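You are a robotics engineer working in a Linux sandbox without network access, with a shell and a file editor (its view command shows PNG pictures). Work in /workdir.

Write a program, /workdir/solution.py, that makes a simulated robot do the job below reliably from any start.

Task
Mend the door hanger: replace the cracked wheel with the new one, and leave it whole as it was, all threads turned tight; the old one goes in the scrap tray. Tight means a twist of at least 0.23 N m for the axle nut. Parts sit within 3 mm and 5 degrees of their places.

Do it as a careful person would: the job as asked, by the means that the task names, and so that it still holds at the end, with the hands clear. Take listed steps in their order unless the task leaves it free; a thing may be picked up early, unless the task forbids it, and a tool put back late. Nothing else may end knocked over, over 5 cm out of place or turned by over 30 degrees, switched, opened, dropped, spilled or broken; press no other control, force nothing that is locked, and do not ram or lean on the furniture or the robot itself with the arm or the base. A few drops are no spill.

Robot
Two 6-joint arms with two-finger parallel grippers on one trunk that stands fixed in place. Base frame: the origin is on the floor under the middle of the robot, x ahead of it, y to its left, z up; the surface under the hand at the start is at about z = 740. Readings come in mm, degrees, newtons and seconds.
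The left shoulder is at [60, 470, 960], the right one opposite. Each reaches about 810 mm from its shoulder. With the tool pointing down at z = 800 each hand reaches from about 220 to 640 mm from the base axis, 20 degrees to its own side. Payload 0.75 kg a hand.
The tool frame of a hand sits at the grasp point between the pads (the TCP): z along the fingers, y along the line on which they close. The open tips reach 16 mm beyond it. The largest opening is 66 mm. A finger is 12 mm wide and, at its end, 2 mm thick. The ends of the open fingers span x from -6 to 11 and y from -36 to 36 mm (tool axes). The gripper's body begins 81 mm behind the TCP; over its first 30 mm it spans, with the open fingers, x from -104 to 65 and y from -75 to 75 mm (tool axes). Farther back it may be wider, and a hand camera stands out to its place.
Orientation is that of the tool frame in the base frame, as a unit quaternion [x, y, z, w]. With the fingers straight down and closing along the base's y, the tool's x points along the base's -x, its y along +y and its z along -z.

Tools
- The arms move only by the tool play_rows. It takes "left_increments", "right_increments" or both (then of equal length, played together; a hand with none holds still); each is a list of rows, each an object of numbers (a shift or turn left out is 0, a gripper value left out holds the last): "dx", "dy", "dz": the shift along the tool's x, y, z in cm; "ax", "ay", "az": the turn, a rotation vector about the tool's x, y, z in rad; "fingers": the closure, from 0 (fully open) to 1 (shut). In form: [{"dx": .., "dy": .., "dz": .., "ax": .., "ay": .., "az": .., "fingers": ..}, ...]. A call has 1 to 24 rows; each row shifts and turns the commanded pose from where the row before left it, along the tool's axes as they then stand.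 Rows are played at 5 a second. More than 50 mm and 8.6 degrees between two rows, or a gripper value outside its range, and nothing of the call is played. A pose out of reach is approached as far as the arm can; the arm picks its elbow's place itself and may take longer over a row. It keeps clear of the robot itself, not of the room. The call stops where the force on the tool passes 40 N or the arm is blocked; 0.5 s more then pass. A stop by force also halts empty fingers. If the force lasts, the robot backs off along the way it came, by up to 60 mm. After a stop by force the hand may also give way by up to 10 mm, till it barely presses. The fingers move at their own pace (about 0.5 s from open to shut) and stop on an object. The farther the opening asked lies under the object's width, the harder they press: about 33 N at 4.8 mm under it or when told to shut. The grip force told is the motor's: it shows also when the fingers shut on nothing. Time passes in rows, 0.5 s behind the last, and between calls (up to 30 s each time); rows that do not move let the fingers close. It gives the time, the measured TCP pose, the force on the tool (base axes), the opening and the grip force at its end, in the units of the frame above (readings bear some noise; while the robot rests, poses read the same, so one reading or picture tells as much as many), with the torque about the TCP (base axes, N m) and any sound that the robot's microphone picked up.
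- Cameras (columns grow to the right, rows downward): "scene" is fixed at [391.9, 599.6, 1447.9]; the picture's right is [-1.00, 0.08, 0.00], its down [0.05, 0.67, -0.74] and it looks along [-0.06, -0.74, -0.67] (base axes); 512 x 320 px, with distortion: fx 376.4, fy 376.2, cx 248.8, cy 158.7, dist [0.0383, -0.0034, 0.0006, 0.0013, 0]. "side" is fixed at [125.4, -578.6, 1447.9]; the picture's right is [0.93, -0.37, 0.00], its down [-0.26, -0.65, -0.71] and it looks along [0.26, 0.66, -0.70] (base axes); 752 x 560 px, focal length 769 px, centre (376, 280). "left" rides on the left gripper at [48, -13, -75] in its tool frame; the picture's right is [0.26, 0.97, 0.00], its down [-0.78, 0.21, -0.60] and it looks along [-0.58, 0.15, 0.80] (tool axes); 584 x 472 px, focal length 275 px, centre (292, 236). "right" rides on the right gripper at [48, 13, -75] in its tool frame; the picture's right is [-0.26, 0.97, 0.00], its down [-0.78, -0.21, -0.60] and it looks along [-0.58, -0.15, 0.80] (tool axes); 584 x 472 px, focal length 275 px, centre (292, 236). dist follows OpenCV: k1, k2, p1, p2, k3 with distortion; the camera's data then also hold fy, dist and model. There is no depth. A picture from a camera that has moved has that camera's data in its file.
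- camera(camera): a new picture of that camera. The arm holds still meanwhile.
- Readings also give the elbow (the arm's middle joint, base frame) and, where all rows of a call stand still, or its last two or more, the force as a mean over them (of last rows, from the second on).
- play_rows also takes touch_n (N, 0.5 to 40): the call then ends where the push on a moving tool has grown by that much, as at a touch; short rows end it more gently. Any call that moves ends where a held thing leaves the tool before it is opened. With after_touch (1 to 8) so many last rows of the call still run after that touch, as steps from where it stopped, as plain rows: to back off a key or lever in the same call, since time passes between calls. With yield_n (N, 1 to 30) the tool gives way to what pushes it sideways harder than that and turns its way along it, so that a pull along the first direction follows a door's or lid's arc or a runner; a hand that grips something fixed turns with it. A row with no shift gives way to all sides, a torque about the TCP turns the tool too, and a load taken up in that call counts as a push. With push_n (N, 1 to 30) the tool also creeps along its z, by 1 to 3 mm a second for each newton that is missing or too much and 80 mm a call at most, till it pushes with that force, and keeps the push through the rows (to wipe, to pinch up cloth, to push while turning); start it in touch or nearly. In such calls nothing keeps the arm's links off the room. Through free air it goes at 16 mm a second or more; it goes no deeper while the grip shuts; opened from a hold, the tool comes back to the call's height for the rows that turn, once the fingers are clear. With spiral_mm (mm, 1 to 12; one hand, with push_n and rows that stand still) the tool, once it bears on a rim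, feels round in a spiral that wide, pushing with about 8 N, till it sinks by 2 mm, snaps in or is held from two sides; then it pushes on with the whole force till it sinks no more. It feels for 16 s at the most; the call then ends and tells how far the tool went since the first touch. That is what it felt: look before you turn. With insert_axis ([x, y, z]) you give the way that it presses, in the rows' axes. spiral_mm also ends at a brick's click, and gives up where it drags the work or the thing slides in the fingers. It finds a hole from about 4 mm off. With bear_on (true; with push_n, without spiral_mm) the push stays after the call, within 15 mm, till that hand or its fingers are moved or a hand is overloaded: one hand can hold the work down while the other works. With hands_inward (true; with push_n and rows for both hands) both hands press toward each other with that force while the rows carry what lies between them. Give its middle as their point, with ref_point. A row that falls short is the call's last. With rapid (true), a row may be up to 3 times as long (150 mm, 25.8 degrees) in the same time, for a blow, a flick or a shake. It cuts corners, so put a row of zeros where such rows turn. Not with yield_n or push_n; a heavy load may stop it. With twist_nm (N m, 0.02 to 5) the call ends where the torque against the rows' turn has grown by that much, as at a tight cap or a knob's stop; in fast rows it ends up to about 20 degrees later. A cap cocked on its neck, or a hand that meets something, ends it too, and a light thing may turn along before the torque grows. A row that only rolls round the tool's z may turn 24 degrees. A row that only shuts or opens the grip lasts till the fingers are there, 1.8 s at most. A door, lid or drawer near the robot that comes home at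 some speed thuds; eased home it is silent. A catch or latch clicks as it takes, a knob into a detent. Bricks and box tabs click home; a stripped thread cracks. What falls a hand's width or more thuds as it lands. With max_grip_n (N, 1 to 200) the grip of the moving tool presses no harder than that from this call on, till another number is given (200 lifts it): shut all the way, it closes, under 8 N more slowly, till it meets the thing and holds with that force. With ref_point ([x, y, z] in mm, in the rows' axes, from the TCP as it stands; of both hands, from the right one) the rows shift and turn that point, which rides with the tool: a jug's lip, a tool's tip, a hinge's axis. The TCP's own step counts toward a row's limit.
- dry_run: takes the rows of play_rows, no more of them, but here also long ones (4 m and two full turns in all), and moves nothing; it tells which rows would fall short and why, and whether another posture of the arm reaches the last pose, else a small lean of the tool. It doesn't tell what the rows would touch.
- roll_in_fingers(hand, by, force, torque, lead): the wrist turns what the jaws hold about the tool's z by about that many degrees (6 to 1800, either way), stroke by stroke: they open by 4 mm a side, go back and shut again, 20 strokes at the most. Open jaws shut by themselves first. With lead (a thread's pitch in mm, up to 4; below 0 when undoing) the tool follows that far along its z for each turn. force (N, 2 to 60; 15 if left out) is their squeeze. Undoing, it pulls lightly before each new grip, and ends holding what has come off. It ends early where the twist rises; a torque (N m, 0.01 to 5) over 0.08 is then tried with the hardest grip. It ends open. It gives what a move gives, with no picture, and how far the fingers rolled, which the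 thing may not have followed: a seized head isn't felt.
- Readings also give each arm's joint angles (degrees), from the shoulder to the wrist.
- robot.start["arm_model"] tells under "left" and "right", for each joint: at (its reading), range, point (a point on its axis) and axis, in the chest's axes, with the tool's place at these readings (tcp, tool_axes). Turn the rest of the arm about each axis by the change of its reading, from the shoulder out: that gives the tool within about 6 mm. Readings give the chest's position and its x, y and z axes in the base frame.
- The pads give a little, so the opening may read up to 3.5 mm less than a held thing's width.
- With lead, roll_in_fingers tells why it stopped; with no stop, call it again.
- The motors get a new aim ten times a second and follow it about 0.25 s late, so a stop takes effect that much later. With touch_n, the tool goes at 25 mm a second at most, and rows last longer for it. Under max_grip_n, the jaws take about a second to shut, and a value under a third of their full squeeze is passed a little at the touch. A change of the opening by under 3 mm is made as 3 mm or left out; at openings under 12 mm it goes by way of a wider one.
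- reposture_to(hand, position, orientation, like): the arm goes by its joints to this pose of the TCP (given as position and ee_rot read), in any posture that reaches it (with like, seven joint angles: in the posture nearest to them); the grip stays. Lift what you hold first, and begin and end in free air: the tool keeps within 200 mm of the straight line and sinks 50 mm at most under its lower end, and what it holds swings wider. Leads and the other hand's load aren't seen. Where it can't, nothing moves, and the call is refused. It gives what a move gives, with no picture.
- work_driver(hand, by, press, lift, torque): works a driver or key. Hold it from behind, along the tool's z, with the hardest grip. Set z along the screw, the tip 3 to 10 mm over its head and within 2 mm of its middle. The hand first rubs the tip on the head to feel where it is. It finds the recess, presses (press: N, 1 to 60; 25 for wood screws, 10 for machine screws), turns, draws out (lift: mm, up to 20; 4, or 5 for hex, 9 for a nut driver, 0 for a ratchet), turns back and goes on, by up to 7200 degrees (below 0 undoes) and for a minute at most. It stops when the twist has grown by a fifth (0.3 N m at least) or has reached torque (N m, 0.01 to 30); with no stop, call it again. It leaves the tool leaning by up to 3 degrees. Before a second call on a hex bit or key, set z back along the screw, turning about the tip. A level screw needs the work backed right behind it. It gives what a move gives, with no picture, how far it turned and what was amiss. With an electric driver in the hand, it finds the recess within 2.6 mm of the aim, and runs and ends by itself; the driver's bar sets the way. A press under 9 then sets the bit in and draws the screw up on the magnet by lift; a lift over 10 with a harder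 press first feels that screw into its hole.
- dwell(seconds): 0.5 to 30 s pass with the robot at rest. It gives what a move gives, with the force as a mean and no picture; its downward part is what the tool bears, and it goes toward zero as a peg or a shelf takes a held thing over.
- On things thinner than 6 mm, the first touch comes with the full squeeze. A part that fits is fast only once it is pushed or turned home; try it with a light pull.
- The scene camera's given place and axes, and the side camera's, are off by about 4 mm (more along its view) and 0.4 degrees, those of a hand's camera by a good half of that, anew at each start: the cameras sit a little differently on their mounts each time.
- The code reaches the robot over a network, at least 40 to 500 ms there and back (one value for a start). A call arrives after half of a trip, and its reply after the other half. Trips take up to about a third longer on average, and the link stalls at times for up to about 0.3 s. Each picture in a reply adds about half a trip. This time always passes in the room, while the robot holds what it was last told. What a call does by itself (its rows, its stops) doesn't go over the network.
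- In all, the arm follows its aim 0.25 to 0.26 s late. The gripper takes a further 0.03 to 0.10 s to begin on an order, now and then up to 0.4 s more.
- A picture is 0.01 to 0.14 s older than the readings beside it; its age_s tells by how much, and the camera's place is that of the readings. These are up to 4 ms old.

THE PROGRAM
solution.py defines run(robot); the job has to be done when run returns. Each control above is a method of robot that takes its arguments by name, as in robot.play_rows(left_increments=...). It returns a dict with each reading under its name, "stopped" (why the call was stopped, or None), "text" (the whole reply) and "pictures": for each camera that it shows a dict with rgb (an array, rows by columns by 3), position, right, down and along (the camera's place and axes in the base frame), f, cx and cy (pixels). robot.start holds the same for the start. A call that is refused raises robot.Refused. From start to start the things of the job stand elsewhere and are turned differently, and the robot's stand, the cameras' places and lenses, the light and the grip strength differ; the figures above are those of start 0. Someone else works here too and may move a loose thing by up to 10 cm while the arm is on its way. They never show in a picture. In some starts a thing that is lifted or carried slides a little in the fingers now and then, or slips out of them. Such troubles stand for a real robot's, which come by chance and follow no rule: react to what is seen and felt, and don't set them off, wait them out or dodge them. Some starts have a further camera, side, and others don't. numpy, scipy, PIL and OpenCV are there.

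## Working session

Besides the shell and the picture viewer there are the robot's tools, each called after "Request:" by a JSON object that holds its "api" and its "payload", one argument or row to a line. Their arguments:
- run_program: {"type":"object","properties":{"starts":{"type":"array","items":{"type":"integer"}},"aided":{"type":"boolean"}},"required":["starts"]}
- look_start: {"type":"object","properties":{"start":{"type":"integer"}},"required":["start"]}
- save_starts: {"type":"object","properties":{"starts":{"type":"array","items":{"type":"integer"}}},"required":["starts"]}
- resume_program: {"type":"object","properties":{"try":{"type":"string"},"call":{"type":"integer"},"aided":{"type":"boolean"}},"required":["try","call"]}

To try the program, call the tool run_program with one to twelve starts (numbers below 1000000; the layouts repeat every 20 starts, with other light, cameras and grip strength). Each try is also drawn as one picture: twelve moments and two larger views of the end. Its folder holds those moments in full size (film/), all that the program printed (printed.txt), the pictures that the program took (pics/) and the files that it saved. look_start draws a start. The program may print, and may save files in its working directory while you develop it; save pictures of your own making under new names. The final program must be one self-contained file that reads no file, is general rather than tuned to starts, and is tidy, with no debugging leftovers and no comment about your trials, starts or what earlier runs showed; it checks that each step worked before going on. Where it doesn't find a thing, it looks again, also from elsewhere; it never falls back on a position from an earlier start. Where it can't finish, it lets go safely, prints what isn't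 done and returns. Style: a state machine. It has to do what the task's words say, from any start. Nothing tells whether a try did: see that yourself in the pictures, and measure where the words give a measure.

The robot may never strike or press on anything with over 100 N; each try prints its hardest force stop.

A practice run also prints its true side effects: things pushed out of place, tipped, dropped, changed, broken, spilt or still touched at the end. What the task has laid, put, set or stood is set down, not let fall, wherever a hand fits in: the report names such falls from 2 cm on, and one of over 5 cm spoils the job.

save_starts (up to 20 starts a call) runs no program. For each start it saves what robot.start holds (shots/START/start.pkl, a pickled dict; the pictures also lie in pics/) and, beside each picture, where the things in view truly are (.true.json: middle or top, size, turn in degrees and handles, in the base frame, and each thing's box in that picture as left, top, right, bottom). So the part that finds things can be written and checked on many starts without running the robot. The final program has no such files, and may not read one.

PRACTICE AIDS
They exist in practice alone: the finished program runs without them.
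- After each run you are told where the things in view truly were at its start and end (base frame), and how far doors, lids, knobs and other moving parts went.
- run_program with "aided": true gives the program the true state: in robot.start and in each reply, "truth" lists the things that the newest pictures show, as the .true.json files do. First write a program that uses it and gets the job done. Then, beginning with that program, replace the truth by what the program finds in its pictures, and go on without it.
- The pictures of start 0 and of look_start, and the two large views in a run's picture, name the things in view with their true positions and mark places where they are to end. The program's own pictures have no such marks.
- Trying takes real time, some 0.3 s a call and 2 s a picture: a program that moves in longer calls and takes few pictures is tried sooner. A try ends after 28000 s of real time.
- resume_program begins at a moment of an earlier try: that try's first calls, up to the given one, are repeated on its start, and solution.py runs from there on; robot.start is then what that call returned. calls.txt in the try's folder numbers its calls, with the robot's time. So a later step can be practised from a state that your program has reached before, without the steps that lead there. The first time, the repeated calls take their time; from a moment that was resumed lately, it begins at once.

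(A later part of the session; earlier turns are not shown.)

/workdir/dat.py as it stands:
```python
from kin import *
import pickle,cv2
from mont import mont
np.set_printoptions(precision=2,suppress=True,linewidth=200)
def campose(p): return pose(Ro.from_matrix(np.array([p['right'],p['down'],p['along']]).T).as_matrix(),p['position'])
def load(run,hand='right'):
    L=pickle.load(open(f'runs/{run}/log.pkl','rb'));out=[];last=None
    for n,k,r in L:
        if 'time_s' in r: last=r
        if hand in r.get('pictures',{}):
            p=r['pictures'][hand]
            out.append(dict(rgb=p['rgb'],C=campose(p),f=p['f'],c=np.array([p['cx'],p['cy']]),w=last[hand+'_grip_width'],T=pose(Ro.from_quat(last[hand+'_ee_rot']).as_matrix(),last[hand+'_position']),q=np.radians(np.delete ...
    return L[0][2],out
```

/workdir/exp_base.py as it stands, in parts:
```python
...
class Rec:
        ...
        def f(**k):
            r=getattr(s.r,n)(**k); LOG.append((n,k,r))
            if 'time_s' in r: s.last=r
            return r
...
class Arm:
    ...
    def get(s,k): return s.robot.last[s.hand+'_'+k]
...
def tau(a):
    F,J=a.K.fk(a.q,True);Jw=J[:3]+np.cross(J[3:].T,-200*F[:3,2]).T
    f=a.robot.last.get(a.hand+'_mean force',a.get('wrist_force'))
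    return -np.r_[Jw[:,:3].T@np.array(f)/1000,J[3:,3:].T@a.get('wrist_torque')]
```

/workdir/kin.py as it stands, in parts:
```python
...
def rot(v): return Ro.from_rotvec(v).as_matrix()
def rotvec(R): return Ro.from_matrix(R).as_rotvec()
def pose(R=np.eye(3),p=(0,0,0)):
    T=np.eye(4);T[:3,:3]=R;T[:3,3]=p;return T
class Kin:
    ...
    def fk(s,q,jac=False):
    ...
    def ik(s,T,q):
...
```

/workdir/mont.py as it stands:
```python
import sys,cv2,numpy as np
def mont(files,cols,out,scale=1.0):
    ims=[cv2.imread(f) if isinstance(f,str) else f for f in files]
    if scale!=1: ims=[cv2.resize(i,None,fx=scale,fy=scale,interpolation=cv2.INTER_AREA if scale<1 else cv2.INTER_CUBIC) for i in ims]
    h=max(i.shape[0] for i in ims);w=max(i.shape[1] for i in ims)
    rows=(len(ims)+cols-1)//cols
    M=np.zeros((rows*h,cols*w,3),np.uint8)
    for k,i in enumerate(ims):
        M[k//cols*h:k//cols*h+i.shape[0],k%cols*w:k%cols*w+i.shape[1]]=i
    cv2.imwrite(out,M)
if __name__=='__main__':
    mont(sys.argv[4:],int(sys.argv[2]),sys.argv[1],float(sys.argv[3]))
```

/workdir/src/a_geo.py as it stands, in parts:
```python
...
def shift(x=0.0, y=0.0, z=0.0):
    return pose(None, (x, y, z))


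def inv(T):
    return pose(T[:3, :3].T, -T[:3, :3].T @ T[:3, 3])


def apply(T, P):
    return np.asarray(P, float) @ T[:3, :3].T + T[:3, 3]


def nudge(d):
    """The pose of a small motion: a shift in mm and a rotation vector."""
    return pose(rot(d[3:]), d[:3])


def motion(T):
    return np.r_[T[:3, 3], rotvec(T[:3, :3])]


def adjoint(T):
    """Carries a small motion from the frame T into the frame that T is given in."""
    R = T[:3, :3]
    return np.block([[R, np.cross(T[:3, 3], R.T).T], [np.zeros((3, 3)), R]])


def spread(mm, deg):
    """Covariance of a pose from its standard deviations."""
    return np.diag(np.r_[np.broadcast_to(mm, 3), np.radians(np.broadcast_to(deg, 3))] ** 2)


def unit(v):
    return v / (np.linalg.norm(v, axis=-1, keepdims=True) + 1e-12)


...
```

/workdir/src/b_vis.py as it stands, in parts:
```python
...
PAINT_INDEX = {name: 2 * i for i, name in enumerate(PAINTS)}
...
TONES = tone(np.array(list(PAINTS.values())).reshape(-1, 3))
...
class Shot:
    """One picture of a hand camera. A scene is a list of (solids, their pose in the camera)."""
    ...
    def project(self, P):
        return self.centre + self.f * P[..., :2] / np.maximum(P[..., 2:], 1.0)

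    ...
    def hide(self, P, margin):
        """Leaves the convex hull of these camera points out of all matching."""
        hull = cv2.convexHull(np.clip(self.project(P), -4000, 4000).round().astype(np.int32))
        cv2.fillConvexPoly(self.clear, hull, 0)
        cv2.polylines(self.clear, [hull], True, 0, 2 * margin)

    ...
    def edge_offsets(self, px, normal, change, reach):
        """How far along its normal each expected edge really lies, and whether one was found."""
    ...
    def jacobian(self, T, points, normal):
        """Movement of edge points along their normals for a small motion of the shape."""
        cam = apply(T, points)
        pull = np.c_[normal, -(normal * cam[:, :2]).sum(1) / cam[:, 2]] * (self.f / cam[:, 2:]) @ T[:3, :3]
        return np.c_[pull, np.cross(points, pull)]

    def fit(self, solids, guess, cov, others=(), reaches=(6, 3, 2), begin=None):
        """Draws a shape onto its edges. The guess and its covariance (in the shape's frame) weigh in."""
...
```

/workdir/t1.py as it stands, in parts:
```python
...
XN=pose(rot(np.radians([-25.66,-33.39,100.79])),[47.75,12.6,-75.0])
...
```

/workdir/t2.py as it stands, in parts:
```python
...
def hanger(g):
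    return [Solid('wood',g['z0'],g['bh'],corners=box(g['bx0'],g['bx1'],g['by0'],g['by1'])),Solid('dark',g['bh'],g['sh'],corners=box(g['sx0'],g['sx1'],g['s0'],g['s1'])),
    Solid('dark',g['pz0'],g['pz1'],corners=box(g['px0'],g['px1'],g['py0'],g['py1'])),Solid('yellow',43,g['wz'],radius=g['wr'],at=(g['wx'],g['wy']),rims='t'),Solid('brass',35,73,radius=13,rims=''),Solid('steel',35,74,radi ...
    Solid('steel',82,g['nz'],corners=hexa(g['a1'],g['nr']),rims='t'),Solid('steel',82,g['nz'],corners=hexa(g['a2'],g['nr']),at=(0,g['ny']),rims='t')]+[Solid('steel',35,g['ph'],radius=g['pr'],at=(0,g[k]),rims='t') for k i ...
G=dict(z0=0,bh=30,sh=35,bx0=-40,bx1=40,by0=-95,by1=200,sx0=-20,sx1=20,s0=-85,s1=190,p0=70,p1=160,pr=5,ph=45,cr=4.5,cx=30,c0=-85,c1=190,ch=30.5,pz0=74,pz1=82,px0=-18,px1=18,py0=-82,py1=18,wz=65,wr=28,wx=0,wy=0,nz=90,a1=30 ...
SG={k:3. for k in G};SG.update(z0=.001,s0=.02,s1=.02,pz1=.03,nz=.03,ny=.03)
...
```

View /workdir/v/a.png

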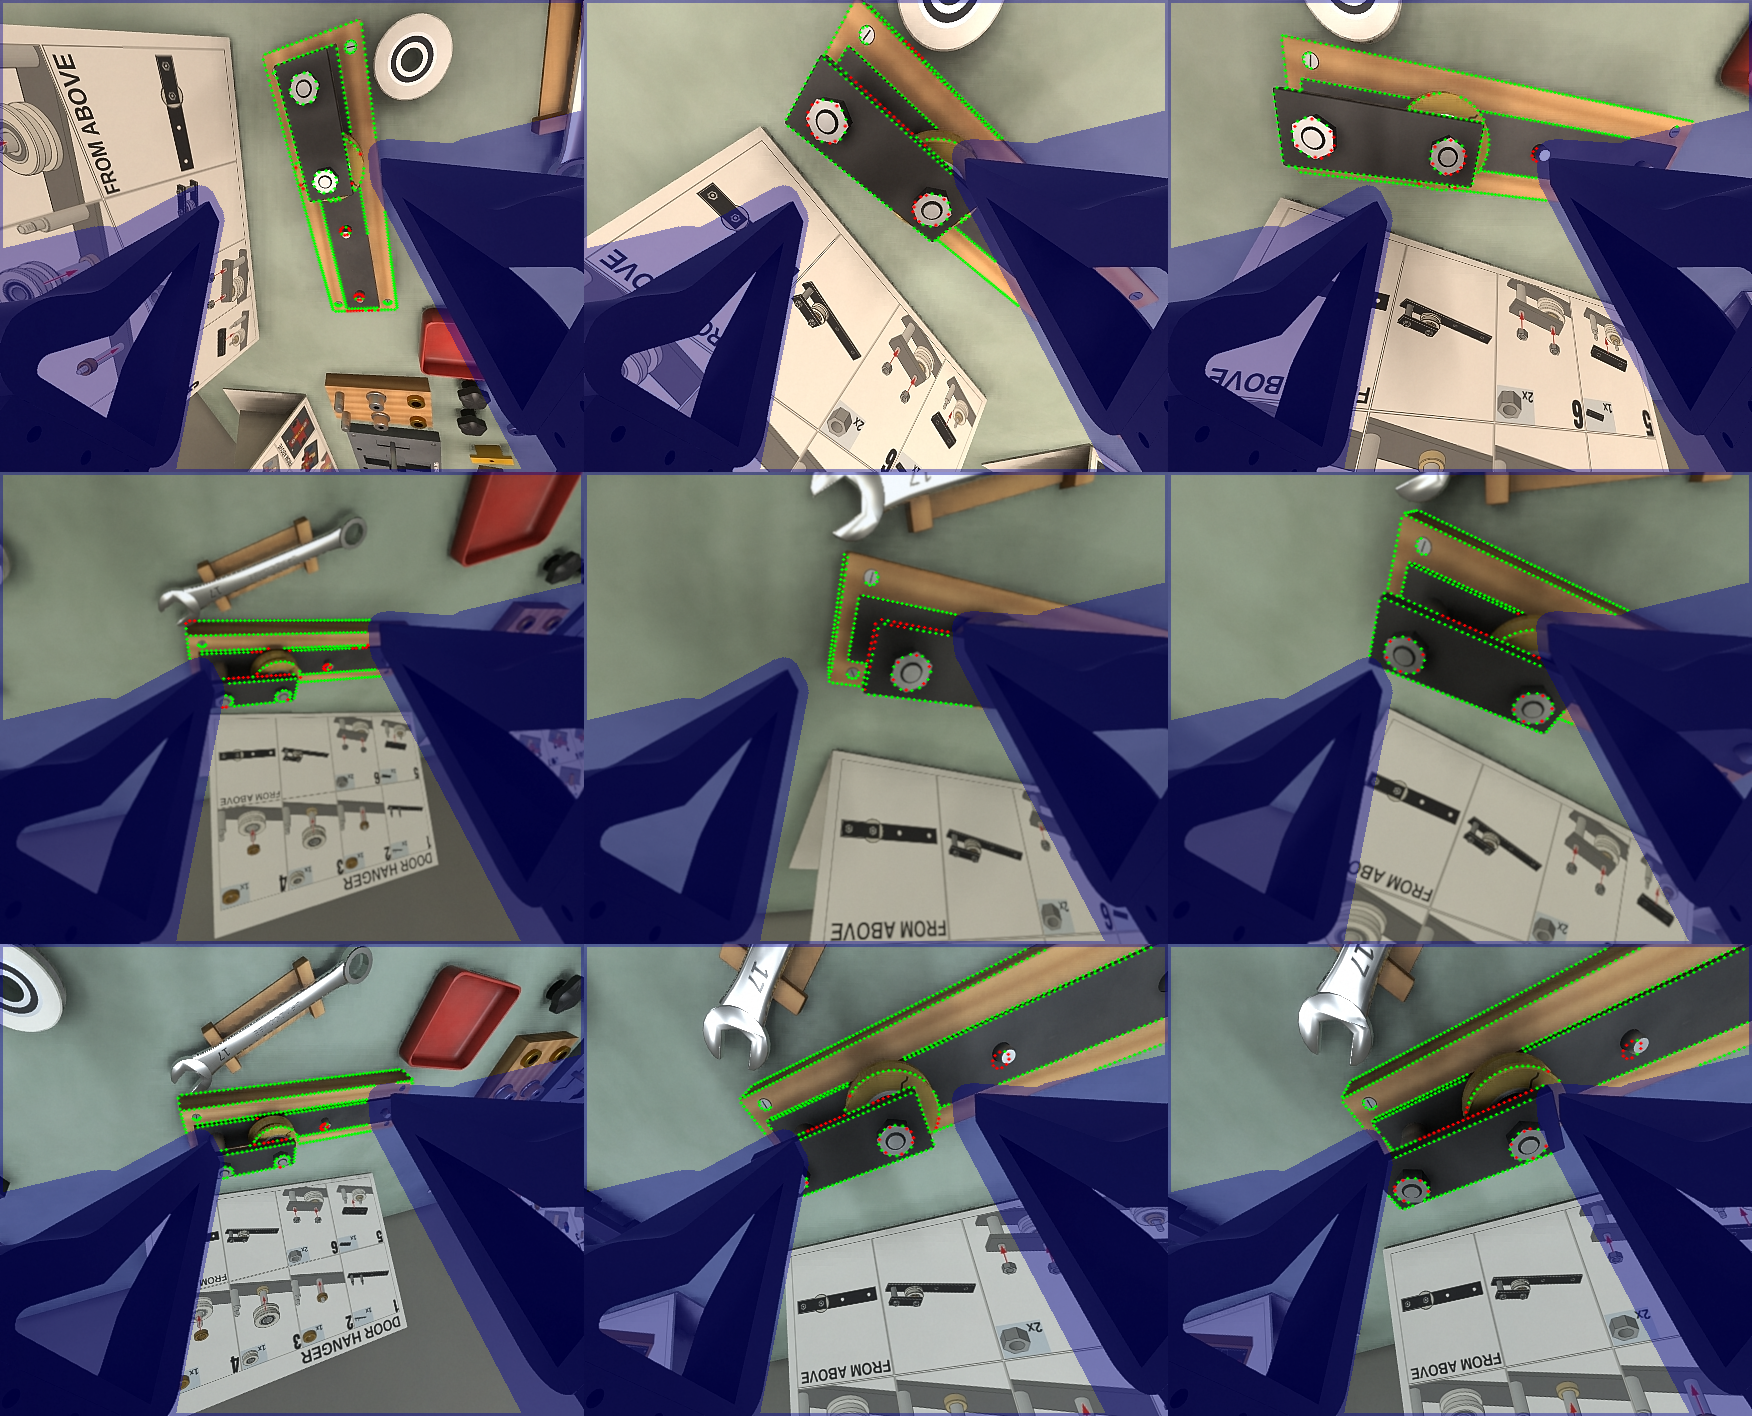

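```bash
cd /workdir && sed -i "s/a1=30,a2=30/a1=0,a2=0/; s/ph=45,cr=4.5,cx=30,c0=-85,c1=190,ch=30.5/ph=50,cr=4,cx=30,c0=-80,c1=185,ch=30.2/" t2.py && cat >> t2.py <<'E'
  pickle.dump({(s[0],s[1]):(lambda f:(f.T,f.info))(s[2].fit(hanger(G),s[3],s[4]*100,reaches=(3,2,2),begin=s[5])) for s in S},open('fits.pkl','wb'))
E
python3 t2.py | tail -1
cat >> src/b_vis.py <<'E'


# ---------------------------------------------------------------- the fingers in their own camera

# One finger in the tool's frame, y counted from half the opening: three edges that show, and two hulls.
FINGER_EDGES = (((8.4, 0.0, 16.0), (-1.26, 0.0, 15.9), 6, -1),
                ((-1.26, 0.0, 15.9), (-21.58, 5.65, -40.0), 24, -1),
                ((8.4, 2.13, 16.1), (16.19, 18.46, -22.0), 20, 1))
FINGER_HULLS = (np.array([(8.4, 0, 16), (-1.3, 0, 16), (8.4, 2.1, 16), (16.2, 18.5, -22), (16.2, 3.8, -22),
                          (-33, 8.5, -70), (-33, 40, -70), (10, 40, -70), (10, 8.5, -70)]),
                np.array([(x, y, z) for x, z in ((12, -16), (21, -29), (22, -45), (18, -65), (0, -65))
                          for y in (4, 36)]))


def hide_fingers(shot, mount, width, margin):
    for side in (1, -1):
        for hull in FINGER_HULLS:
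            shot.hide(apply(inv(mount), (hull + [0, width / 2, 0]) * [1, side, 1]), margin)


def fit_mount(views, nominal):
    """The camera's true place on the hand, from (shot, opening) pairs; and the share of edges matched."""
    guess = T = inv(nominal)
    prior = np.linalg.inv(adjoint(nominal) @ spread((1.6, 1.6, 3.0), 0.22) @ adjoint(nominal).T)
    change = TONES[PAINT_INDEX['table']] - TONES[PAINT_INDEX['dark'] + 1]
    for reach in (26, 16, 8, 4, 2):
        matches = []
        for shot, width in views:
            for side in (1, -1):
                for a, b, count, sense in FINGER_EDGES:
                    a, b = ((np.array(end) + [0, width / 2, 0]) * [1, side, 1] for end in (a, b))
                    points = a + np.outer(np.linspace(0.6 / count + 0.04, 0.8, count), b - a)
                    px = shot.project(apply(T, points))
                    way = unit(px[-1] - px[0]) * sense * side
                    normal = np.tile([way[1], -way[0]], (count, 1))
                    offset, found = shot.edge_offsets(px, normal, np.tile(change, (count, 1)), reach)
                    matches.append((points, normal, px + offset[:, None] * normal, found))
        points, normal, goal, found = (np.concatenate(x) for x in zip(*matches))
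        for scale in np.geomspace(reach, 0.25 * reach, 5):
            miss = ((goal - shot.project(apply(T, points))) * normal).sum(1)
            weight = found / (1 + (miss / scale) ** 2) ** 2 / 0.25
            J = shot.jacobian(T, points, normal)
            T = T @ nudge(np.linalg.solve(J.T @ (J * weight[:, None]) + prior,
                                          J.T @ (weight * miss) - prior @ motion(inv(guess) @ T)))
    return inv(T), (found & (np.abs(miss) < 1)).mean()
E
cat > t3.py <<'E'
from t1 import *
import kin
F=pickle.load(open('fits.pkl','rb'))
mk=lambda v:Shot(dict(rgb=v['rgb'],f=v['f'],cx=292,cy=236))
D={}
for run in ('008_start0','008_start3','008_start6'):
    st,V=load(run);A=[t for t in st['truth'] if t['name']=='cracked wheel'][0]['centre'];H=shift(A[0],A[1],740);K=kin.Kin(st,'right')
    for sel in ([1],[2],[3],[0],[1,2,3]):
        X,s=fit_mount([(mk(V[i]),V[i]['w']) for i in sel],XN);print(sel,round(s,2),X[:3,3],np.degrees(rotvec(X[:3,:3]@XN[:3,:3].T)))
    D[run]=[]
    for i,v in enumerate(V):
        if i<6: continue
        T,info=F[run,i];Tt=H@inv(T)@inv(X);Tr=v['C']@inv(XN)
        q=K.ik(v['T'],v['q']);_,J=K.fk(v['q'],True)
        e=np.r_[Tt[:3,3]-Tr[:3,3],rotvec(Tt[:3,:3]@Tr[:3,:3].T)]
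        Ad=adjoint(inv(H)@pose(None,Tt[:3,3]));I=Ad.T@info@Ad
        D[run].append((v['q'],J,e,I,Tr))
        if run=='008_start0': print(i,np.degrees(v['q']),e[:3],np.degrees(e[3:]),np.sqrt(np.diag(np.linalg.inv(I)))*[1,1,1,57,57,57])
pickle.dump(D,open('errs.pkl','wb'))
E
python3 t3.py
```

```text
0.9587090227624695 0.8607954545454546 {'z0': 0.0, 'bh': 28.92, 'sh': 34.32, 'bx0': -39.74, 'bx1': 39.49, 'by0': -94.78, 'by1': 199.51, 'sx0': -19.74, 'sx1': 20.01, 's0': -85.0, 's1': 190.0, 'p0': 74.87, 'p1': 164.8, 'pr': 3.92, 'ph': 45.87, 'cr': 3.94, 'cx': 29.99, 'c0': -80.09, 'c1': 184.91, 'ch': 30.11, 'pz0': 74.41, 'pz1': 81.95, 'px0': -17.65, 'px1': 17.53, 'py0': -81.73, 'py1': 17.71, 'wz': 64.09, 'wr': 27.97, 'wx': -0.08, 'wy': -0.09, 'nz': 90.03, 'a1': 0.03, 'a2': -0.12, 'nr': 10.01, 'ny': -64.01}
[1] 0.91 [ 51.62  12.28 -78.7 ] [0.1  0.09 0.04]
[2] 0.96 [ 51.62  12.35 -78.8 ] [0.11 0.13 0.08]
[3] 1.0 [ 51.51  12.29 -78.7 ] [0.09 0.18 0.08]
[0] 0.99 [ 51.63  12.26 -78.72] [0.07 0.09 0.05]
[1, 2, 3] 0.96 [ 51.56  12.3  -78.77] [0.1  0.16 0.06]
6 [ 55.2  12.3 102.7 -15.1  58.8  58. ] [-0.73 -2.75 -0.08] [ 2.61  3.12 -7.19] [1.32 1.22 0.97 0.26 0.44 0.22]
7 [ 43.   27.3  74.2 -16.3  75.1 -48.5] [-1.93 -1.87 -2.29] [ 3.13  1.81 -6.51] [0.91 0.64 0.69 0.21 0.32 0.11]
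8 [ 45.3  -7.7 118.9   4.2  47.   25.4] [0.94 0.15 3.35] [ 2.9   4.49 -6.77] [2.37 2.07 1.77 0.42 0.53 0.34]
9 [ 43.1  49.4  32.   -0.2 113.2  68.7] [-0.99 -1.96  0.63] [ 1.22  1.53 -5.34] [1.02 1.07 0.58 0.3  0.32 0.13]
10 [37.2 28.4 67.9 -3.6 90.7 65.7] [-2.12 -0.11 -0.07] [ 1.96  1.63 -6.3 ] [0.78 1.32 0.67 0.45 0.24 0.2 ]
11 [48.  26.9 72.  -5.1 85.6 50.1] [-0.89 -1.41  0.43] [ 2.04  2.45 -6.39] [1.21 1.24 0.68 0.28 0.35 0.14]
12 [ 23.9  12.7 105.9   9.6  43.7 -39.3] [ 1.34 -1.01  1.35] [ 3.53  2.74 -7.09] [0.72 0.96 0.63 0.33 0.25 0.13]
13 [ 44.5  20.1  85.3  -8.5  76.7 -43.5] [-2.47 -0.4  -0.48] [ 2.24  2.01 -6.83] [0.96 0.85 0.82 0.25 0.31 0.13]
14 [ 28.2   6.  118.8  10.2  32.   31.9] [ 2.05 -2.81  1.08] [ 3.94  3.19 -7.17] [0.67 0.85 0.67 0.34 0.22 0.26]
15 [ 17.4  23.6  72.7   8.   94.  -23.5] [-0.24  1.6   2.53] [ 1.8   1.83 -5.88] [1.59 2.01 1.48 0.44 0.38 0.37]
16 [ 38.   39.   52.5   0.5 102.5  57.9] [-1.49 -1.28  0.39] [ 1.49  1.45 -5.84] [0.93 1.13 0.68 0.37 0.32 0.14]
17 [30.9 40.7 51.9 21.1 96.5 87.8] [ 1.39 -0.89  5.21] [ 1.19  3.49 -5.53] [1.08 1.27 0.83 0.42 0.35 0.11]
18 [ 51.   27.2  88.7 -26.7  72.1 -32.9] [-3.05 -3.4  -2.98] [ 2.73  0.95 -7.1 ] [0.65 0.55 0.63 0.21 0.29 0.12]
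19 [ 51.    5.3 101.4 -13.3  76.3 -17.9] [-3.71 -0.47  0.49] [ 2.21  2.1  -6.92] [2.4  1.77 2.13 0.41 0.52 0.27]
20 [ 30.    6.5 106.9   4.3  55.4   5.5] [0.62 0.18 1.17] [ 3.1   2.97 -7.01] [1.44 0.71 1.13 0.23 0.4  0.13]
21 [25.6 20.4 89.4 21.8 76.9 43.5] [1.05 1.59 4.59] [ 1.52  3.07 -6.46] [1.09 0.94 1.22 0.3  0.34 0.1 ]
22 [ 41.7  28.8  64.7  -3.4  96.3 -26.2] [-2.56  0.11  0.46] [ 1.62  1.67 -6.1 ] [1.3  1.06 0.99 0.28 0.35 0.13]
23 [ 47.8  46.4  32.3 -15.2 109.1  30.5] [-1.09 -2.4  -1.87] [ 2.39  1.28 -5.27] [1.04 1.32 0.66 0.31 0.26 0.09]
24 [ 38.7  38.   72.1 -12.5  75.3 -22.5] [-2.66 -1.32 -1.15] [ 2.33  0.97 -6.99] [0.28 0.36 0.39 0.27 0.22 0.14]
25 [ 34.7  23.9  94.5  -1.4  59.9 -45.7] [-1.06 -0.09  0.25] [ 2.3   2.1  -7.44] [0.43 0.31 0.49 0.15 0.23 0.09]
26 [32.  30.6 79.9 14.4 72.4 65.4] [0.72 0.52 3.07] [ 1.7   2.88 -6.82] [0.44 0.58 0.46 0.31 0.25 0.13]
27 [ 41.7  37.9  69.8 -13.9  75.4 -14.1] [-2.2  -1.73 -1.49] [ 2.59  1.23 -6.89] [0.3  0.4  0.37 0.29 0.16 0.14]
28 [34.2 24.6 94.1  3.9 56.8 77.8] [-0.44 -0.6   1.25] [ 2.33  2.3  -7.39] [0.26 0.41 0.3  0.28 0.15 0.15]
29 [34.8 31.8 77.1 -0.5 77.   9. ] [-1.54  0.14  0.79] [ 1.92  1.76 -6.91] [0.57 0.58 0.67 0.36 0.24 0.13]
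30 [ 36.8  36.7  69.3  -0.7  73.8 -42.3] [-0.89 -0.47  0.52] [ 2.32  2.26 -6.87] [0.37 0.28 0.43 0.16 0.21 0.08]
31 [36.4 31.1 81.9  0.2 71.4 15.9] [-1.01  0.1   0.8 ] [ 1.86  2.04 -7.15] [0.49 0.52 0.45 0.34 0.23 0.15]
32 [35.9 34.5 73.6  5.5 74.7 72.6] [-0.41 -0.64  1.64] [ 1.99  2.56 -6.85] [0.4  0.47 0.36 0.27 0.23 0.13]
33 [35.6 40.7 61.3  6.8 79.5  2.3] [-0.12 -0.34  2.22] [ 2.08  2.73 -6.44] [0.41 0.49 0.42 0.3  0.21 0.08]
34 [ 35.6  44.2  57.2  -1.9  91.7 -24.7] [-1.39  0.02  0.7 ] [ 1.48  1.5  -6.49] [0.36 0.32 0.43 0.17 0.21 0.09]
35 [39.7 31.5 82.1  0.7 63.4 64.8] [-0.54 -1.    0.84] [ 2.28  2.45 -7.18] [0.32 0.5  0.35 0.26 0.18 0.13]
[1] 0.97 [ 48.8   12.92 -76.73] [-0.03 -0.08  0.4 ]
[2] 0.97 [ 48.92  12.91 -77.08] [-0.05 -0.05  0.39]
[3] 0.87 [ 46.45  10.44 -69.76] [-0.06 -0.03 -0.53]
[0] 0.96 [ 48.72  12.96 -76.75] [-0.01 -0.02  0.4 ]
[1, 2, 3] 0.97 [ 48.77  13.   -76.81] [-0.   -0.03  0.43]
[1] 0.96 [ 48.06   9.85 -74.85] [ 0.14 -0.07  0.28]
[2] 0.97 [ 47.99   9.83 -74.74] [ 0.13 -0.04  0.3 ]
[3] 0.97 [ 48.31   9.86 -75.7 ] [0.11 0.03 0.29]
[0] 0.9 [ 48.04   9.75 -74.95] [ 0.09 -0.03  0.25]
[1, 2, 3] 0.97 [ 48.05   9.88 -74.84] [ 0.15 -0.05  0.31]
```

```bash
cd /workdir && cat > t4.py <<'E'
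from t1 import *
import kin
D=pickle.load(open('errs.pkl','rb'))
for run in D:
    st=pickle.load(open('shots/%s/start.pkl'%run.split('start')[1],'rb'));K=kin.Kin(st,'right');print(run)
    rows=[]
    for q,J,e,I,Tr in D[run]:
        F=K.fk(q);qt=K.ik(pose(rot(e[3:])@F[:3,:3],F[:3,3]+e[:3]),q)
        rows.append(np.r_[np.degrees(q),np.degrees(qt-q),F[:3,:3].T@np.degrees(e[3:])])
    rows=np.array(rows);print(rows[rows[:,2].argsort()][::2])
E
python3 t4.py
```

```text
008_start0
[[ 43.1   49.4   32.    -0.2  113.2   68.7   -1.22  -0.72   1.32   3.16  -0.4    4.72  -0.88   3.11   4.68]
 [ 30.9   40.7   51.9   21.1   96.5   87.8   -1.42   0.28  -0.53   3.53   0.91   4.74   0.14   3.72   5.51]
 [ 35.6   44.2   57.2   -1.9   91.7  -24.7   -1.2    0.04  -0.17   3.24   0.52   4.77  -3.4   -0.96   5.83]
 [ 41.7   28.8   64.7   -3.4   96.3  -26.2   -1.14  -0.13   0.1    3.17   0.37   4.83  -3.21  -1.     5.6 ]
 [ 36.8   36.7   69.3   -0.7   73.8  -42.3   -1.23   0.02  -0.1    3.34   0.46   4.74  -2.69  -1.78   6.88]
 [ 48.    26.9   72.    -5.1   85.6   50.1   -1.55   0.01  -0.22   3.58   0.62   4.28  -1.86   3.24   6.09]
 [ 17.4   23.6   72.7    8.    94.   -23.5   -1.18   0.2   -0.41   3.09   0.68   4.63  -3.17  -0.93   5.5 ]
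 [ 43.    27.3   74.2  -16.3   75.1  -48.5   -1.25   0.03  -0.15   3.34   0.49   4.62  -2.68  -1.81   6.71]
 [ 32.    30.6   79.9   14.4   72.4   65.4   -1.28  -0.03   0.02   3.32   0.37   4.65  -1.2    3.02   6.87]
 [ 39.7   31.5   82.1    0.7   63.4   64.8   -1.27  -0.1    0.08   3.36   0.32   4.59  -0.91   2.81   7.35]
 [ 51.    27.2   88.7  -26.7   72.1  -32.9   -1.27   0.03  -0.26   3.4    0.62   4.52  -3.39  -0.98   6.8 ]
 [ 34.2   24.6   94.1    3.9   56.8   77.8   -1.22  -0.15   0.14   3.23   0.26   4.67  -0.3    2.61   7.64]
 [ 51.     5.3  101.4  -13.3   76.3  -17.9   -1.38  -0.    -0.51   3.46   1.05   4.46  -3.51  -0.15   6.7 ]
 [ 23.9   12.7  105.9    9.6   43.7  -39.3   -1.19   0.15  -0.33   3.19   0.67   4.76  -1.69  -0.91   8.15]
 [ 28.2    6.   118.8   10.2   32.    31.9   -1.58   0.09  -0.24   4.15   0.76   3.69  -1.19   1.21   8.62]]
008_start3
[[ 35.9   56.1   33.     2.3   94.7   58.4   -0.84   2.54  -5.     1.25   4.11  -7.36   0.57   1.99  -6.8 ]
 [ 39.3   46.6   41.7   -1.    90.7  -40.2   -0.99   2.09  -3.95   1.52   3.63  -7.65  -2.33   0.22  -6.71]
 [ 36.7   51.6   42.5    5.4   90.1   50.4   -0.84   1.82  -3.53   1.29   3.37  -7.33   0.21   2.07  -6.72]
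 [ 42.9   44.6   44.4  -15.2   86.8  -51.8   -1.03   1.72  -3.19   1.56   3.01  -8.    -2.37  -0.2   -6.59]
 [ 33.9   50.6   47.1   10.7   87.    46.2   -0.79   1.41  -2.77   1.21   2.93  -7.21   0.02   1.93  -6.67]
 [ 42.9   34.7   52.8    2.8  101.5  -17.9   -1.09   2.14  -3.95   1.54   3.85  -7.54  -2.28   1.22  -6.92]
 [ 35.6   41.7   59.6    1.1   67.2   60.4   -0.8    1.07  -1.99   1.21   2.46  -7.47   0.71   1.65  -6.27]
 [ 29.4   44.1   60.7    9.1   75.8    5.2   -0.82   1.31  -2.45   1.32   2.8   -7.1   -1.31   1.58  -6.18]
 [ 28.    40.9   62.5   11.1   73.2  -69.7   -0.81   1.32  -2.43   1.36   2.84  -7.26  -1.91  -0.82  -6.31]
 [ 28.2   33.8   67.4   22.    84.2   49.2   -0.86   1.37  -2.48   1.32   2.93  -7.04   0.12   2.14  -6.58]
 [ 38.3   34.4   75.     5.3   58.2   45.3   -1.03   1.25  -2.36   1.6    3.14  -7.61   0.34   2.27  -5.9 ]
 [ 50.    18.7   83.   -12.7   81.1  -20.    -1.22   1.36  -2.84   1.69   3.68  -8.08  -2.6    1.57  -6.38]
 [ 26.7   24.4   88.7    8.2   48.9  -35.3   -0.79   0.98  -1.82   1.19   2.64  -7.19  -1.67   0.84  -5.79]
 [ 20.9    7.1   98.1    1.3   57.3  -53.5   -0.83   1.12  -1.85   1.41   2.61  -7.41  -2.09   0.18  -5.9 ]
 [ 45.2    5.2  104.     4.4   48.9   25.7   -1.41   1.34  -2.5    2.02   3.5   -7.88  -0.23   2.48  -5.37]]
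008_start6
[[ 45.4   45.6   34.7   -3.3  105.    73.     0.6   -2.57   5.03  -0.02  -4.81   0.73  -2.27  -0.78   0.  ]
 [ 42.2   55.2   35.8    3.9   97.    54.1    0.63  -2.6    5.19  -0.27  -5.04   0.49  -1.77  -1.68   0.06]
 [ 47.5   52.2   40.7   -0.8   87.1   55.8    0.49  -1.67   3.47   0.01  -4.06   0.54  -1.89  -1.25   0.02]
 [ 46.6   45.7   44.3   -1.3   90.1  -32.8    0.72  -1.69   3.38  -0.28  -4.02   0.78   1.48  -1.84   0.  ]
 [ 43.6   52.3   45.2    5.5   88.2   57.2    0.53  -1.67   3.36  -0.1   -4.06   0.43  -1.88  -1.38   0.06]
 [ 41.3   47.4   53.1   10.5   82.9   52.9    0.59  -1.49   2.94  -0.16  -3.88   0.4   -1.74  -1.59   0.06]
 [ 28.3   32.1   58.6   10.1   97.7  -12.1    0.5   -1.31   2.17  -0.09  -3.1    0.3    0.58  -2.09  -0.02]
 [ 43.7   42.4   59.7    5.2   70.    78.4    0.64  -1.28   2.55  -0.32  -3.7    0.66  -2.29  -0.7    0.01]
 [ 47.6   42.3   62.5   -3.9   71.1   57.6    0.48  -0.89   1.74   0.06  -3.     0.54  -1.9   -1.06   0.02]
 [ 36.7   40.2   67.7    8.5   71.4   12.6    0.51  -1.34   2.59  -0.02  -3.85   0.33  -0.5   -2.49  -0.01]
 [ 35.9   30.2   73.3   22.4   78.9   55.1    0.53  -1.12   2.09   0.05  -3.42   0.2   -1.88  -1.37   0.08]
 [ 46.    35.8   76.     3.1   56.8   54.3    0.48  -0.71   1.35   0.1   -2.75   0.45  -1.8   -1.08   0.08]
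 [ 41.5   18.3   93.2    1.6   58.6   18.3    0.44  -0.65   1.03   0.2   -2.45   0.39  -0.89  -1.87   0.07]
 [ 56.3    6.4  102.8   -1.7   48.7   39.9    0.71  -0.48   0.26   0.01  -1.74   0.78  -1.49  -1.33   0.15]
 [ 51.9    5.2  104.4   -5.5   57.3   19.1    0.58  -0.58   0.51   0.3   -1.89   0.47  -1.03  -1.78   0.08]]
```

```bash
cd /workdir && cat > t4.py <<'E'
from t1 import *
import kin
from scipy.optimize import least_squares
D=pickle.load(open('errs.pkl','rb'))
for run in D:
    st=pickle.load(open('shots/%s/start.pkl'%run.split('start')[1],'rb'));K=kin.Kin(st,'right');print(run)
    qs=np.array([d[0] for d in D[run]]);sg=np.sign(np.diff(qs,axis=0,prepend=qs[:1]))
    def res(x,raw=False,mode=0):
        R=[]
        for (q,J,e,I,Tr),s in zip(D[run],sg):
            F=K.fk(q);Jw=J[:3]+np.cross(J[3:].T,-150*F[:3,2]).T
            G=K.fk(q+np.radians(x[:6]+x[9:15]*Jw[2]/[1,500,300,50,50,1]+x[15:21]*s))@nudge(x[21:27]*[1,1,1,.01745,.01745,.01745])
            r=e-np.r_[G[:3,3]-F[:3,3]+x[6:9],rotvec(G[:3,:3]@F[:3,:3].T)]
            R.append(r*[1,1,1,57.3,57.3,57.3] if raw else np.linalg.cholesky(I).T@r)
        return np.array(R) if raw else np.r_[np.ravel(R),x/np.r_[[5]*9,[1 if mode&1 else 1e-3]*6,[1 if mode&2 else 1e-3]*6,[.5 if mode&4 else 1e-3]*6]]
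    for mode in (0,1,2,4,7):
        r=least_squares(res,np.zeros(27),kwargs=dict(mode=mode));E=res(r.x,True)
        print(mode,round(2*r.cost),r.x[:9],r.x[9:][np.repeat([mode&1,mode&2,mode&4],6)>0],'\n   rms near',np.sqrt((E[18:]**2).mean(0)),'far',np.sqrt((E[:18]**2).mean(0)))
E
python3 t4.py
```

```text
008_start0
0 125 [-1.07 -0.01 -0.06  3.18  0.39  4.88  0.24 -0.91  0.21] [] 
   rms near [0.25 0.28 0.21 0.11 0.13 0.03] far [0.85 0.51 0.86 0.12 0.32 0.07]
1 116 [-1.06 -0.1   0.    3.18  0.37  4.88  0.55 -0.82  0.09] [ 0.   -0.03 -0.02 -0.06  0.08 -0.9 ] 
   rms near [0.24 0.27 0.21 0.12 0.13 0.03] far [0.84 0.51 0.9  0.13 0.33 0.06]
2 112 [-1.08 -0.03 -0.07  3.2   0.41  4.87  0.24 -0.97 -0.03] [-0.    0.01  0.    0.01 -0.    0.04] 
   rms near [0.25 0.29 0.18 0.1  0.13 0.05] far [0.86 0.47 0.87 0.11 0.32 0.07]
4 87 [-1.07 -0.03 -0.09  3.16  0.41  4.84 -0.04 -1.    0.08] [-0.34 -0.04  0.25 -0.05  0.06  0.05] 
   rms near [0.24 0.15 0.13 0.1  0.13 0.03] far [0.79 0.37 0.88 0.09 0.32 0.06]
7 69 [-1.08  0.01 -0.    3.19  0.44  4.81  0.02 -1.05 -0.31] [ 0.    0.03  0.12 -0.02  0.08 -1.01 -0.    0.01 -0.    0.02 -0.01  0.02 -0.31 -0.05 -0.09 -0.05  0.05  0.05] 
   rms near [0.2  0.17 0.13 0.08 0.11 0.04] far [0.77 0.34 0.87 0.09 0.3  0.05]
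008_start3
0 117 [-0.6   0.18 -0.15  1.37  1.7  -7.26  5.41  0.55  1.24] [] 
   rms near [0.27 0.18 0.25 0.08 0.18 0.06] far [1.   0.47 1.19 0.16 0.41 0.1 ]
1 108 [-0.6   0.22  0.03  1.37  1.77 -7.26  5.33  0.45  1.18] [ 0.   -0.01  0.3  -0.05 -0.1  -0.04] 
   rms near [0.26 0.16 0.28 0.09 0.17 0.06] far [0.98 0.47 1.13 0.16 0.39 0.1 ]
2 115 [-0.61  0.19 -0.15  1.37  1.68 -7.27  5.36  0.58  1.38] [-0. -0. -0. -0.  0. -0.] 
   rms near [0.26 0.16 0.24 0.08 0.17 0.06] far [0.99 0.47 1.19 0.15 0.41 0.1 ]
4 98 [-0.56  0.22 -0.19  1.34  1.72 -7.16  5.49  0.45  1.26] [-0.08 -0.25 -0.15 -0.09 -0.01 -0.07] 
   rms near [0.25 0.19 0.21 0.09 0.17 0.06] far [0.93 0.48 1.19 0.15 0.38 0.11]
7 87 [-0.55  0.29  0.1   1.34  1.73 -7.14  5.45  0.2   1.9 ] [ 0.    0.01  0.36 -0.08 -0.12 -0.44 -0.   -0.   -0.   -0.    0.   -0.   -0.09 -0.26  0.26 -0.11 -0.01 -0.07] 
   rms near [0.24 0.19 0.22 0.09 0.16 0.06] far [0.9  0.48 1.14 0.15 0.37 0.11]
008_start6
0 194 [-0.04  0.22 -0.18  0.12 -2.23 -0.03 -7.07 -0.27  0.08] [] 
   rms near [0.48 0.14 0.27 0.1  0.28 0.03] far [0.5  0.44 0.82 0.14 0.21 0.03]
1 179 [-0.04  0.28 -0.38  0.09 -2.21 -0.02 -7.09 -0.15  0.24] [-0.    0.05 -0.19 -0.11  0.03 -0.2 ] 
   rms near [0.47 0.12 0.26 0.08 0.28 0.03] far [0.49 0.39 0.81 0.12 0.2  0.04]
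2 155 [-0.04  0.2  -0.13  0.11 -2.28 -0.04 -7.06 -0.26  0.13] [-0.    0.02 -0.   -0.   -0.    0.  ] 
   rms near [0.46 0.15 0.23 0.11 0.27 0.03] far [0.48 0.45 0.83 0.14 0.21 0.04]
4 148 [ 0.01  0.21 -0.22  0.07 -2.19  0.04 -7.07 -0.54 -0.14] [-0.37 -0.1  -0.02 -0.05  0.04 -0.  ] 
   rms near [0.51 0.18 0.3  0.11 0.29 0.03] far [0.47 0.28 0.81 0.11 0.2  0.04]
7 112 [ 0.03  0.55 -0.13  0.06 -2.24  0.05 -7.23 -1.    0.7 ] [-0.    0.19  0.18  0.05 -0.01 -0.54 -0.01  0.02 -0.   -0.01 -0.    0.   -0.35 -0.07  0.09 -0.06  0.04  0.  ] 
   rms near [0.47 0.19 0.24 0.12 0.27 0.02] far [0.51 0.29 0.83 0.11 0.21 0.04]
```

```bash
cd /workdir && cat > t5.py <<'E'
exec(open('kin.py').read()+open('exp_base.py').read())
class R: pass
for run in ('008_start0','008_start3','008_start6'):
    L=pickle.load(open(f'runs/{run}/log.pkl','rb'));r=R();r.start=r.last=L[0][2];a=Arm(r,'right');rows=[];B=[]
    if run=='008_start0':
        m=r.start['arm_model']['right'];print(m); print({k:v for k,v in r.start['pictures']['right'].items() if k!='rgb'})
    for n,k,rep in L[1:]:
        if 'time_s' in rep: r.last=rep
        for row in k.get('right_increments',[]): a.cmd=a.cmd@pose(rot([row['ax'],row['ay'],row['az']]),10*np.array([row['dx'],row['dy'],row['dz']]))
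        if n=='camera':
            q=a.q;qc=a.K.ik(a.cmd,q);F,J=a.K.fk(q,True);Jw=J[:3]+np.cross(J[3:].T,-200*F[:3,2]).T
            rows.append(np.r_[np.degrees(qc-q),tau(a),Jw[2,1:3]]);B.append((a.T,np.array(rep['pictures']['right']['position']),a.K.fk(a.qr)))
    rows=np.array(rows)[5:]
    A=np.vstack([np.c_[T[:3,:3],np.eye(3)] for T,p,F in B]);b=np.concatenate([p-T[:3,3] for T,p,F in B]);x=np.linalg.lstsq(A,b,rcond=None)[0];print('XN,bias',x,(A@x-b).reshape(-1,3).std(0))
    b=np.concatenate([F[:3,3]-T[:3,3] for T,p,F in B]);x=np.linalg.lstsq(A,b,rcond=None)[0];print('fk',x,(A@x-b).reshape(-1,3).std(0))
    if run=='008_start3':print(rows[rows[:,12].argsort()][::2])
    for j in range(6):
        A=np.c_[rows[:,6+j],np.ones(len(rows))]
        if j in(1,2): A=np.c_[A,rows[:,11+j]/100]
        x=np.linalg.lstsq(A,rows[:,j],rcond=None)[0];print(j,x,round((A@x-rows[:,j]).std(),3),'f',np.percentile(rows[:,6+j],[10,30,70,90]))
E
python3 t5.py
```

```text
{'at': [49.97, 6.25, 0.0, 74.69, -0.05, 99.69, 49.84], 'range': [[-175.0, 175.0], [-104.0, 70.0], [0.0, 0.0], [2.0, 178.0], [-175.0, 175.0], [-105.0, 126.0], [-175.0, 175.0]], 'point': [[60.0, -470.0, -48.1], [60.0, -470.0, 0.0], [60.0, -470.0, 0.0], [119.1, -399.7, 291.7], [246.1, -248.4, 323.2], [309.6, -172.8, 339.0], [309.0, -173.8, 234.3]], 'axis': [[0.0, 0.0, 1.0], [-0.7657, 0.6432, 0.0], [0.0, 0.0, 0.0], [-0.7657, 0.6432, 0.0], [0.6352, 0.7562, 0.1575], [-0.7656, 0.6433, -0.0009], [-0.0064, -0.009, -0.9999]], 'slides': [False, False, False, False, False, False, False], 'tcp': [308.4, -174.6, 139.3], 'tool_axes': [[-1.0, -0.0014, 0.0056], [-0.0014, 1.0, -0.009], [-0.0056, -0.009, -0.9999]]}
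{'position': array([ 261.6, -162.5, 1174.4]), 'right': array([ 0.25,  0.97, -0.01]), 'down': array([ 0.78, -0.2 ,  0.59]), 'along': array([ 0.57, -0.16, -0.8 ]), 'f': 274.7, 'cx': 292.0, 'cy': 236.0, 'age_s': 0.046}
XN,bias [ 47.69  12.67 -74.85   0.36  -1.09   0.2 ] [0.17 0.16 0.18]
fk [-0.09  0.16 -0.04 -0.03 -0.38  0.27] [0.22 0.29 0.24]
0 [ 0.5  -0.01] 0.148 f [-0.3  -0.2   0.12  0.26]
1 [0.49 0.88 0.26] 0.227 f [-2.78 -2.36  1.41  1.58]
2 [ 0.25 -1.24 -0.54] 0.265 f [-1.71 -1.37  1.13  1.35]
3 [ 1.08 -0.17] 0.15 f [-0.1  -0.06  0.08  0.1 ]
4 [ 0.85 -0.29] 0.217 f [-0.34 -0.29  0.3   0.34]
5 [3.58 0.04] 0.295 f [-0.05 -0.03  0.04  0.07]
XN,bias [ 47.71  12.68 -75.39  -0.73  -0.58  -0.29] [0.16 0.15 0.17]
fk [ 0.   -0.09  0.11 -0.01  0.15  0.04] [0.19 0.28 0.3 ]
[[   0.11   -0.2     1.     -0.34   -0.59    0.15    0.15    1.56   -0.25   -0.02    0.04    0.07 -582.12 -299.89]
 [  -0.06    0.16    0.39   -0.39   -0.35    0.11   -0.2     1.51   -0.25    0.1     0.12    0.04 -571.16 -299.16]
 [  -0.     -2.61    1.43   -0.49   -0.76    0.36   -0.29   -3.05    0.1     0.1    -0.06    0.01 -566.85 -297.19]
 [   0.16   -2.49    1.39   -0.51   -0.73   -0.1     0.38   -3.23    0.95   -0.11   -0.23   -0.04 -556.33 -293.88]
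 [   0.13   -2.07    0.82   -0.61   -0.21    0.2     0.07   -3.21   -0.35   -0.07    0.23   -0.03 -551.84 -298.18]
 [  -0.09   -1.87    0.18   -0.67   -0.19    0.1    -0.07   -3.26    1.16    0.09   -0.26   -0.   -541.43 -289.84]
 [   0.15   -1.95    0.56   -0.76   -0.18    0.4     0.08   -3.03   -0.13   -0.06    0.08    0.   -537.67 -290.25]
 [  -0.13   -0.63    0.1    -0.31   -0.13   -0.14   -0.22   -0.12   -1.74    0.09    0.29    0.02 -533.21 -291.82]
 [  -0.01    0.43    0.1    -0.46   -0.19   -0.05    0.32    1.53   -1.6    -0.09    0.25   -0.03 -519.81 -298.75]
 [   0.03   -1.62   -0.14   -0.55   -0.15    0.09    0.07   -3.      1.29    0.08   -0.24    0.02 -518.   -283.92]
 [  -0.11    0.52   -0.15   -0.47   -0.41    0.12   -0.03    2.01   -1.34   -0.04   -0.21   -0.05 -501.41 -282.88]
 [  -0.03    0.44    0.2    -0.45   -0.54    0.32   -0.17    1.84   -0.65    0.06   -0.24    0.05 -457.77 -284.13]
 [  -0.18   -1.51    0.8    -0.16   -0.37    0.11   -0.13   -3.05    1.08    0.07    0.16    0.01 -446.27 -293.63]
 [  -0.03   -1.5     0.5    -1.     -0.35    0.78   -0.07   -2.26    1.57    0.08   -0.28    0.07 -406.18 -259.2 ]
 [   0.38    0.17   -0.05   -0.52   -0.12    0.67    0.35   -0.37    1.54   -0.06   -0.25   -0.01 -371.15 -281.87]]
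0 [0.42 0.05] 0.097 f [-0.32 -0.2   0.15  0.31]
1 [0.5  1.06 0.29] 0.332 f [-3.07 -2.51  1.56  1.63]
2 [ 0.25 -4.98 -1.83] 0.678 f [-1.53 -1.19  1.19  1.54]
3 [ 0.57 -0.54] 0.212 f [-0.09 -0.06  0.08  0.1 ]
4 [ 0.33 -0.19] 0.439 f [-0.28 -0.24  0.24  0.27]
5 [3.   0.18] 0.25 f [-0.04 -0.01  0.03  0.07]
XN,bias [ 47.71  12.66 -75.07  -0.8   -0.57   0.01] [0.14 0.14 0.16]
fk [-0.02  0.04  0.36  0.01  0.05  0.27] [0.24 0.26 0.32]
0 [0.42 0.03] 0.127 f [-0.23 -0.1   0.13  0.3 ]
1 [0.56 1.04 0.2 ] 0.322 f [-3.32 -2.85  1.55  1.79]
2 [0.34 0.67 0.34] 0.722 f [-2.06 -1.08  1.35  1.83]
3 [ 1.14 -0.14] 0.173 f [-0.07 -0.04  0.06  0.1 ]
4 [0.82 0.17] 0.379 f [-0.37 -0.34  0.23  0.34]
5 [3.24 0.03] 0.221 f [-0.04 -0.01  0.02  0.06]
```

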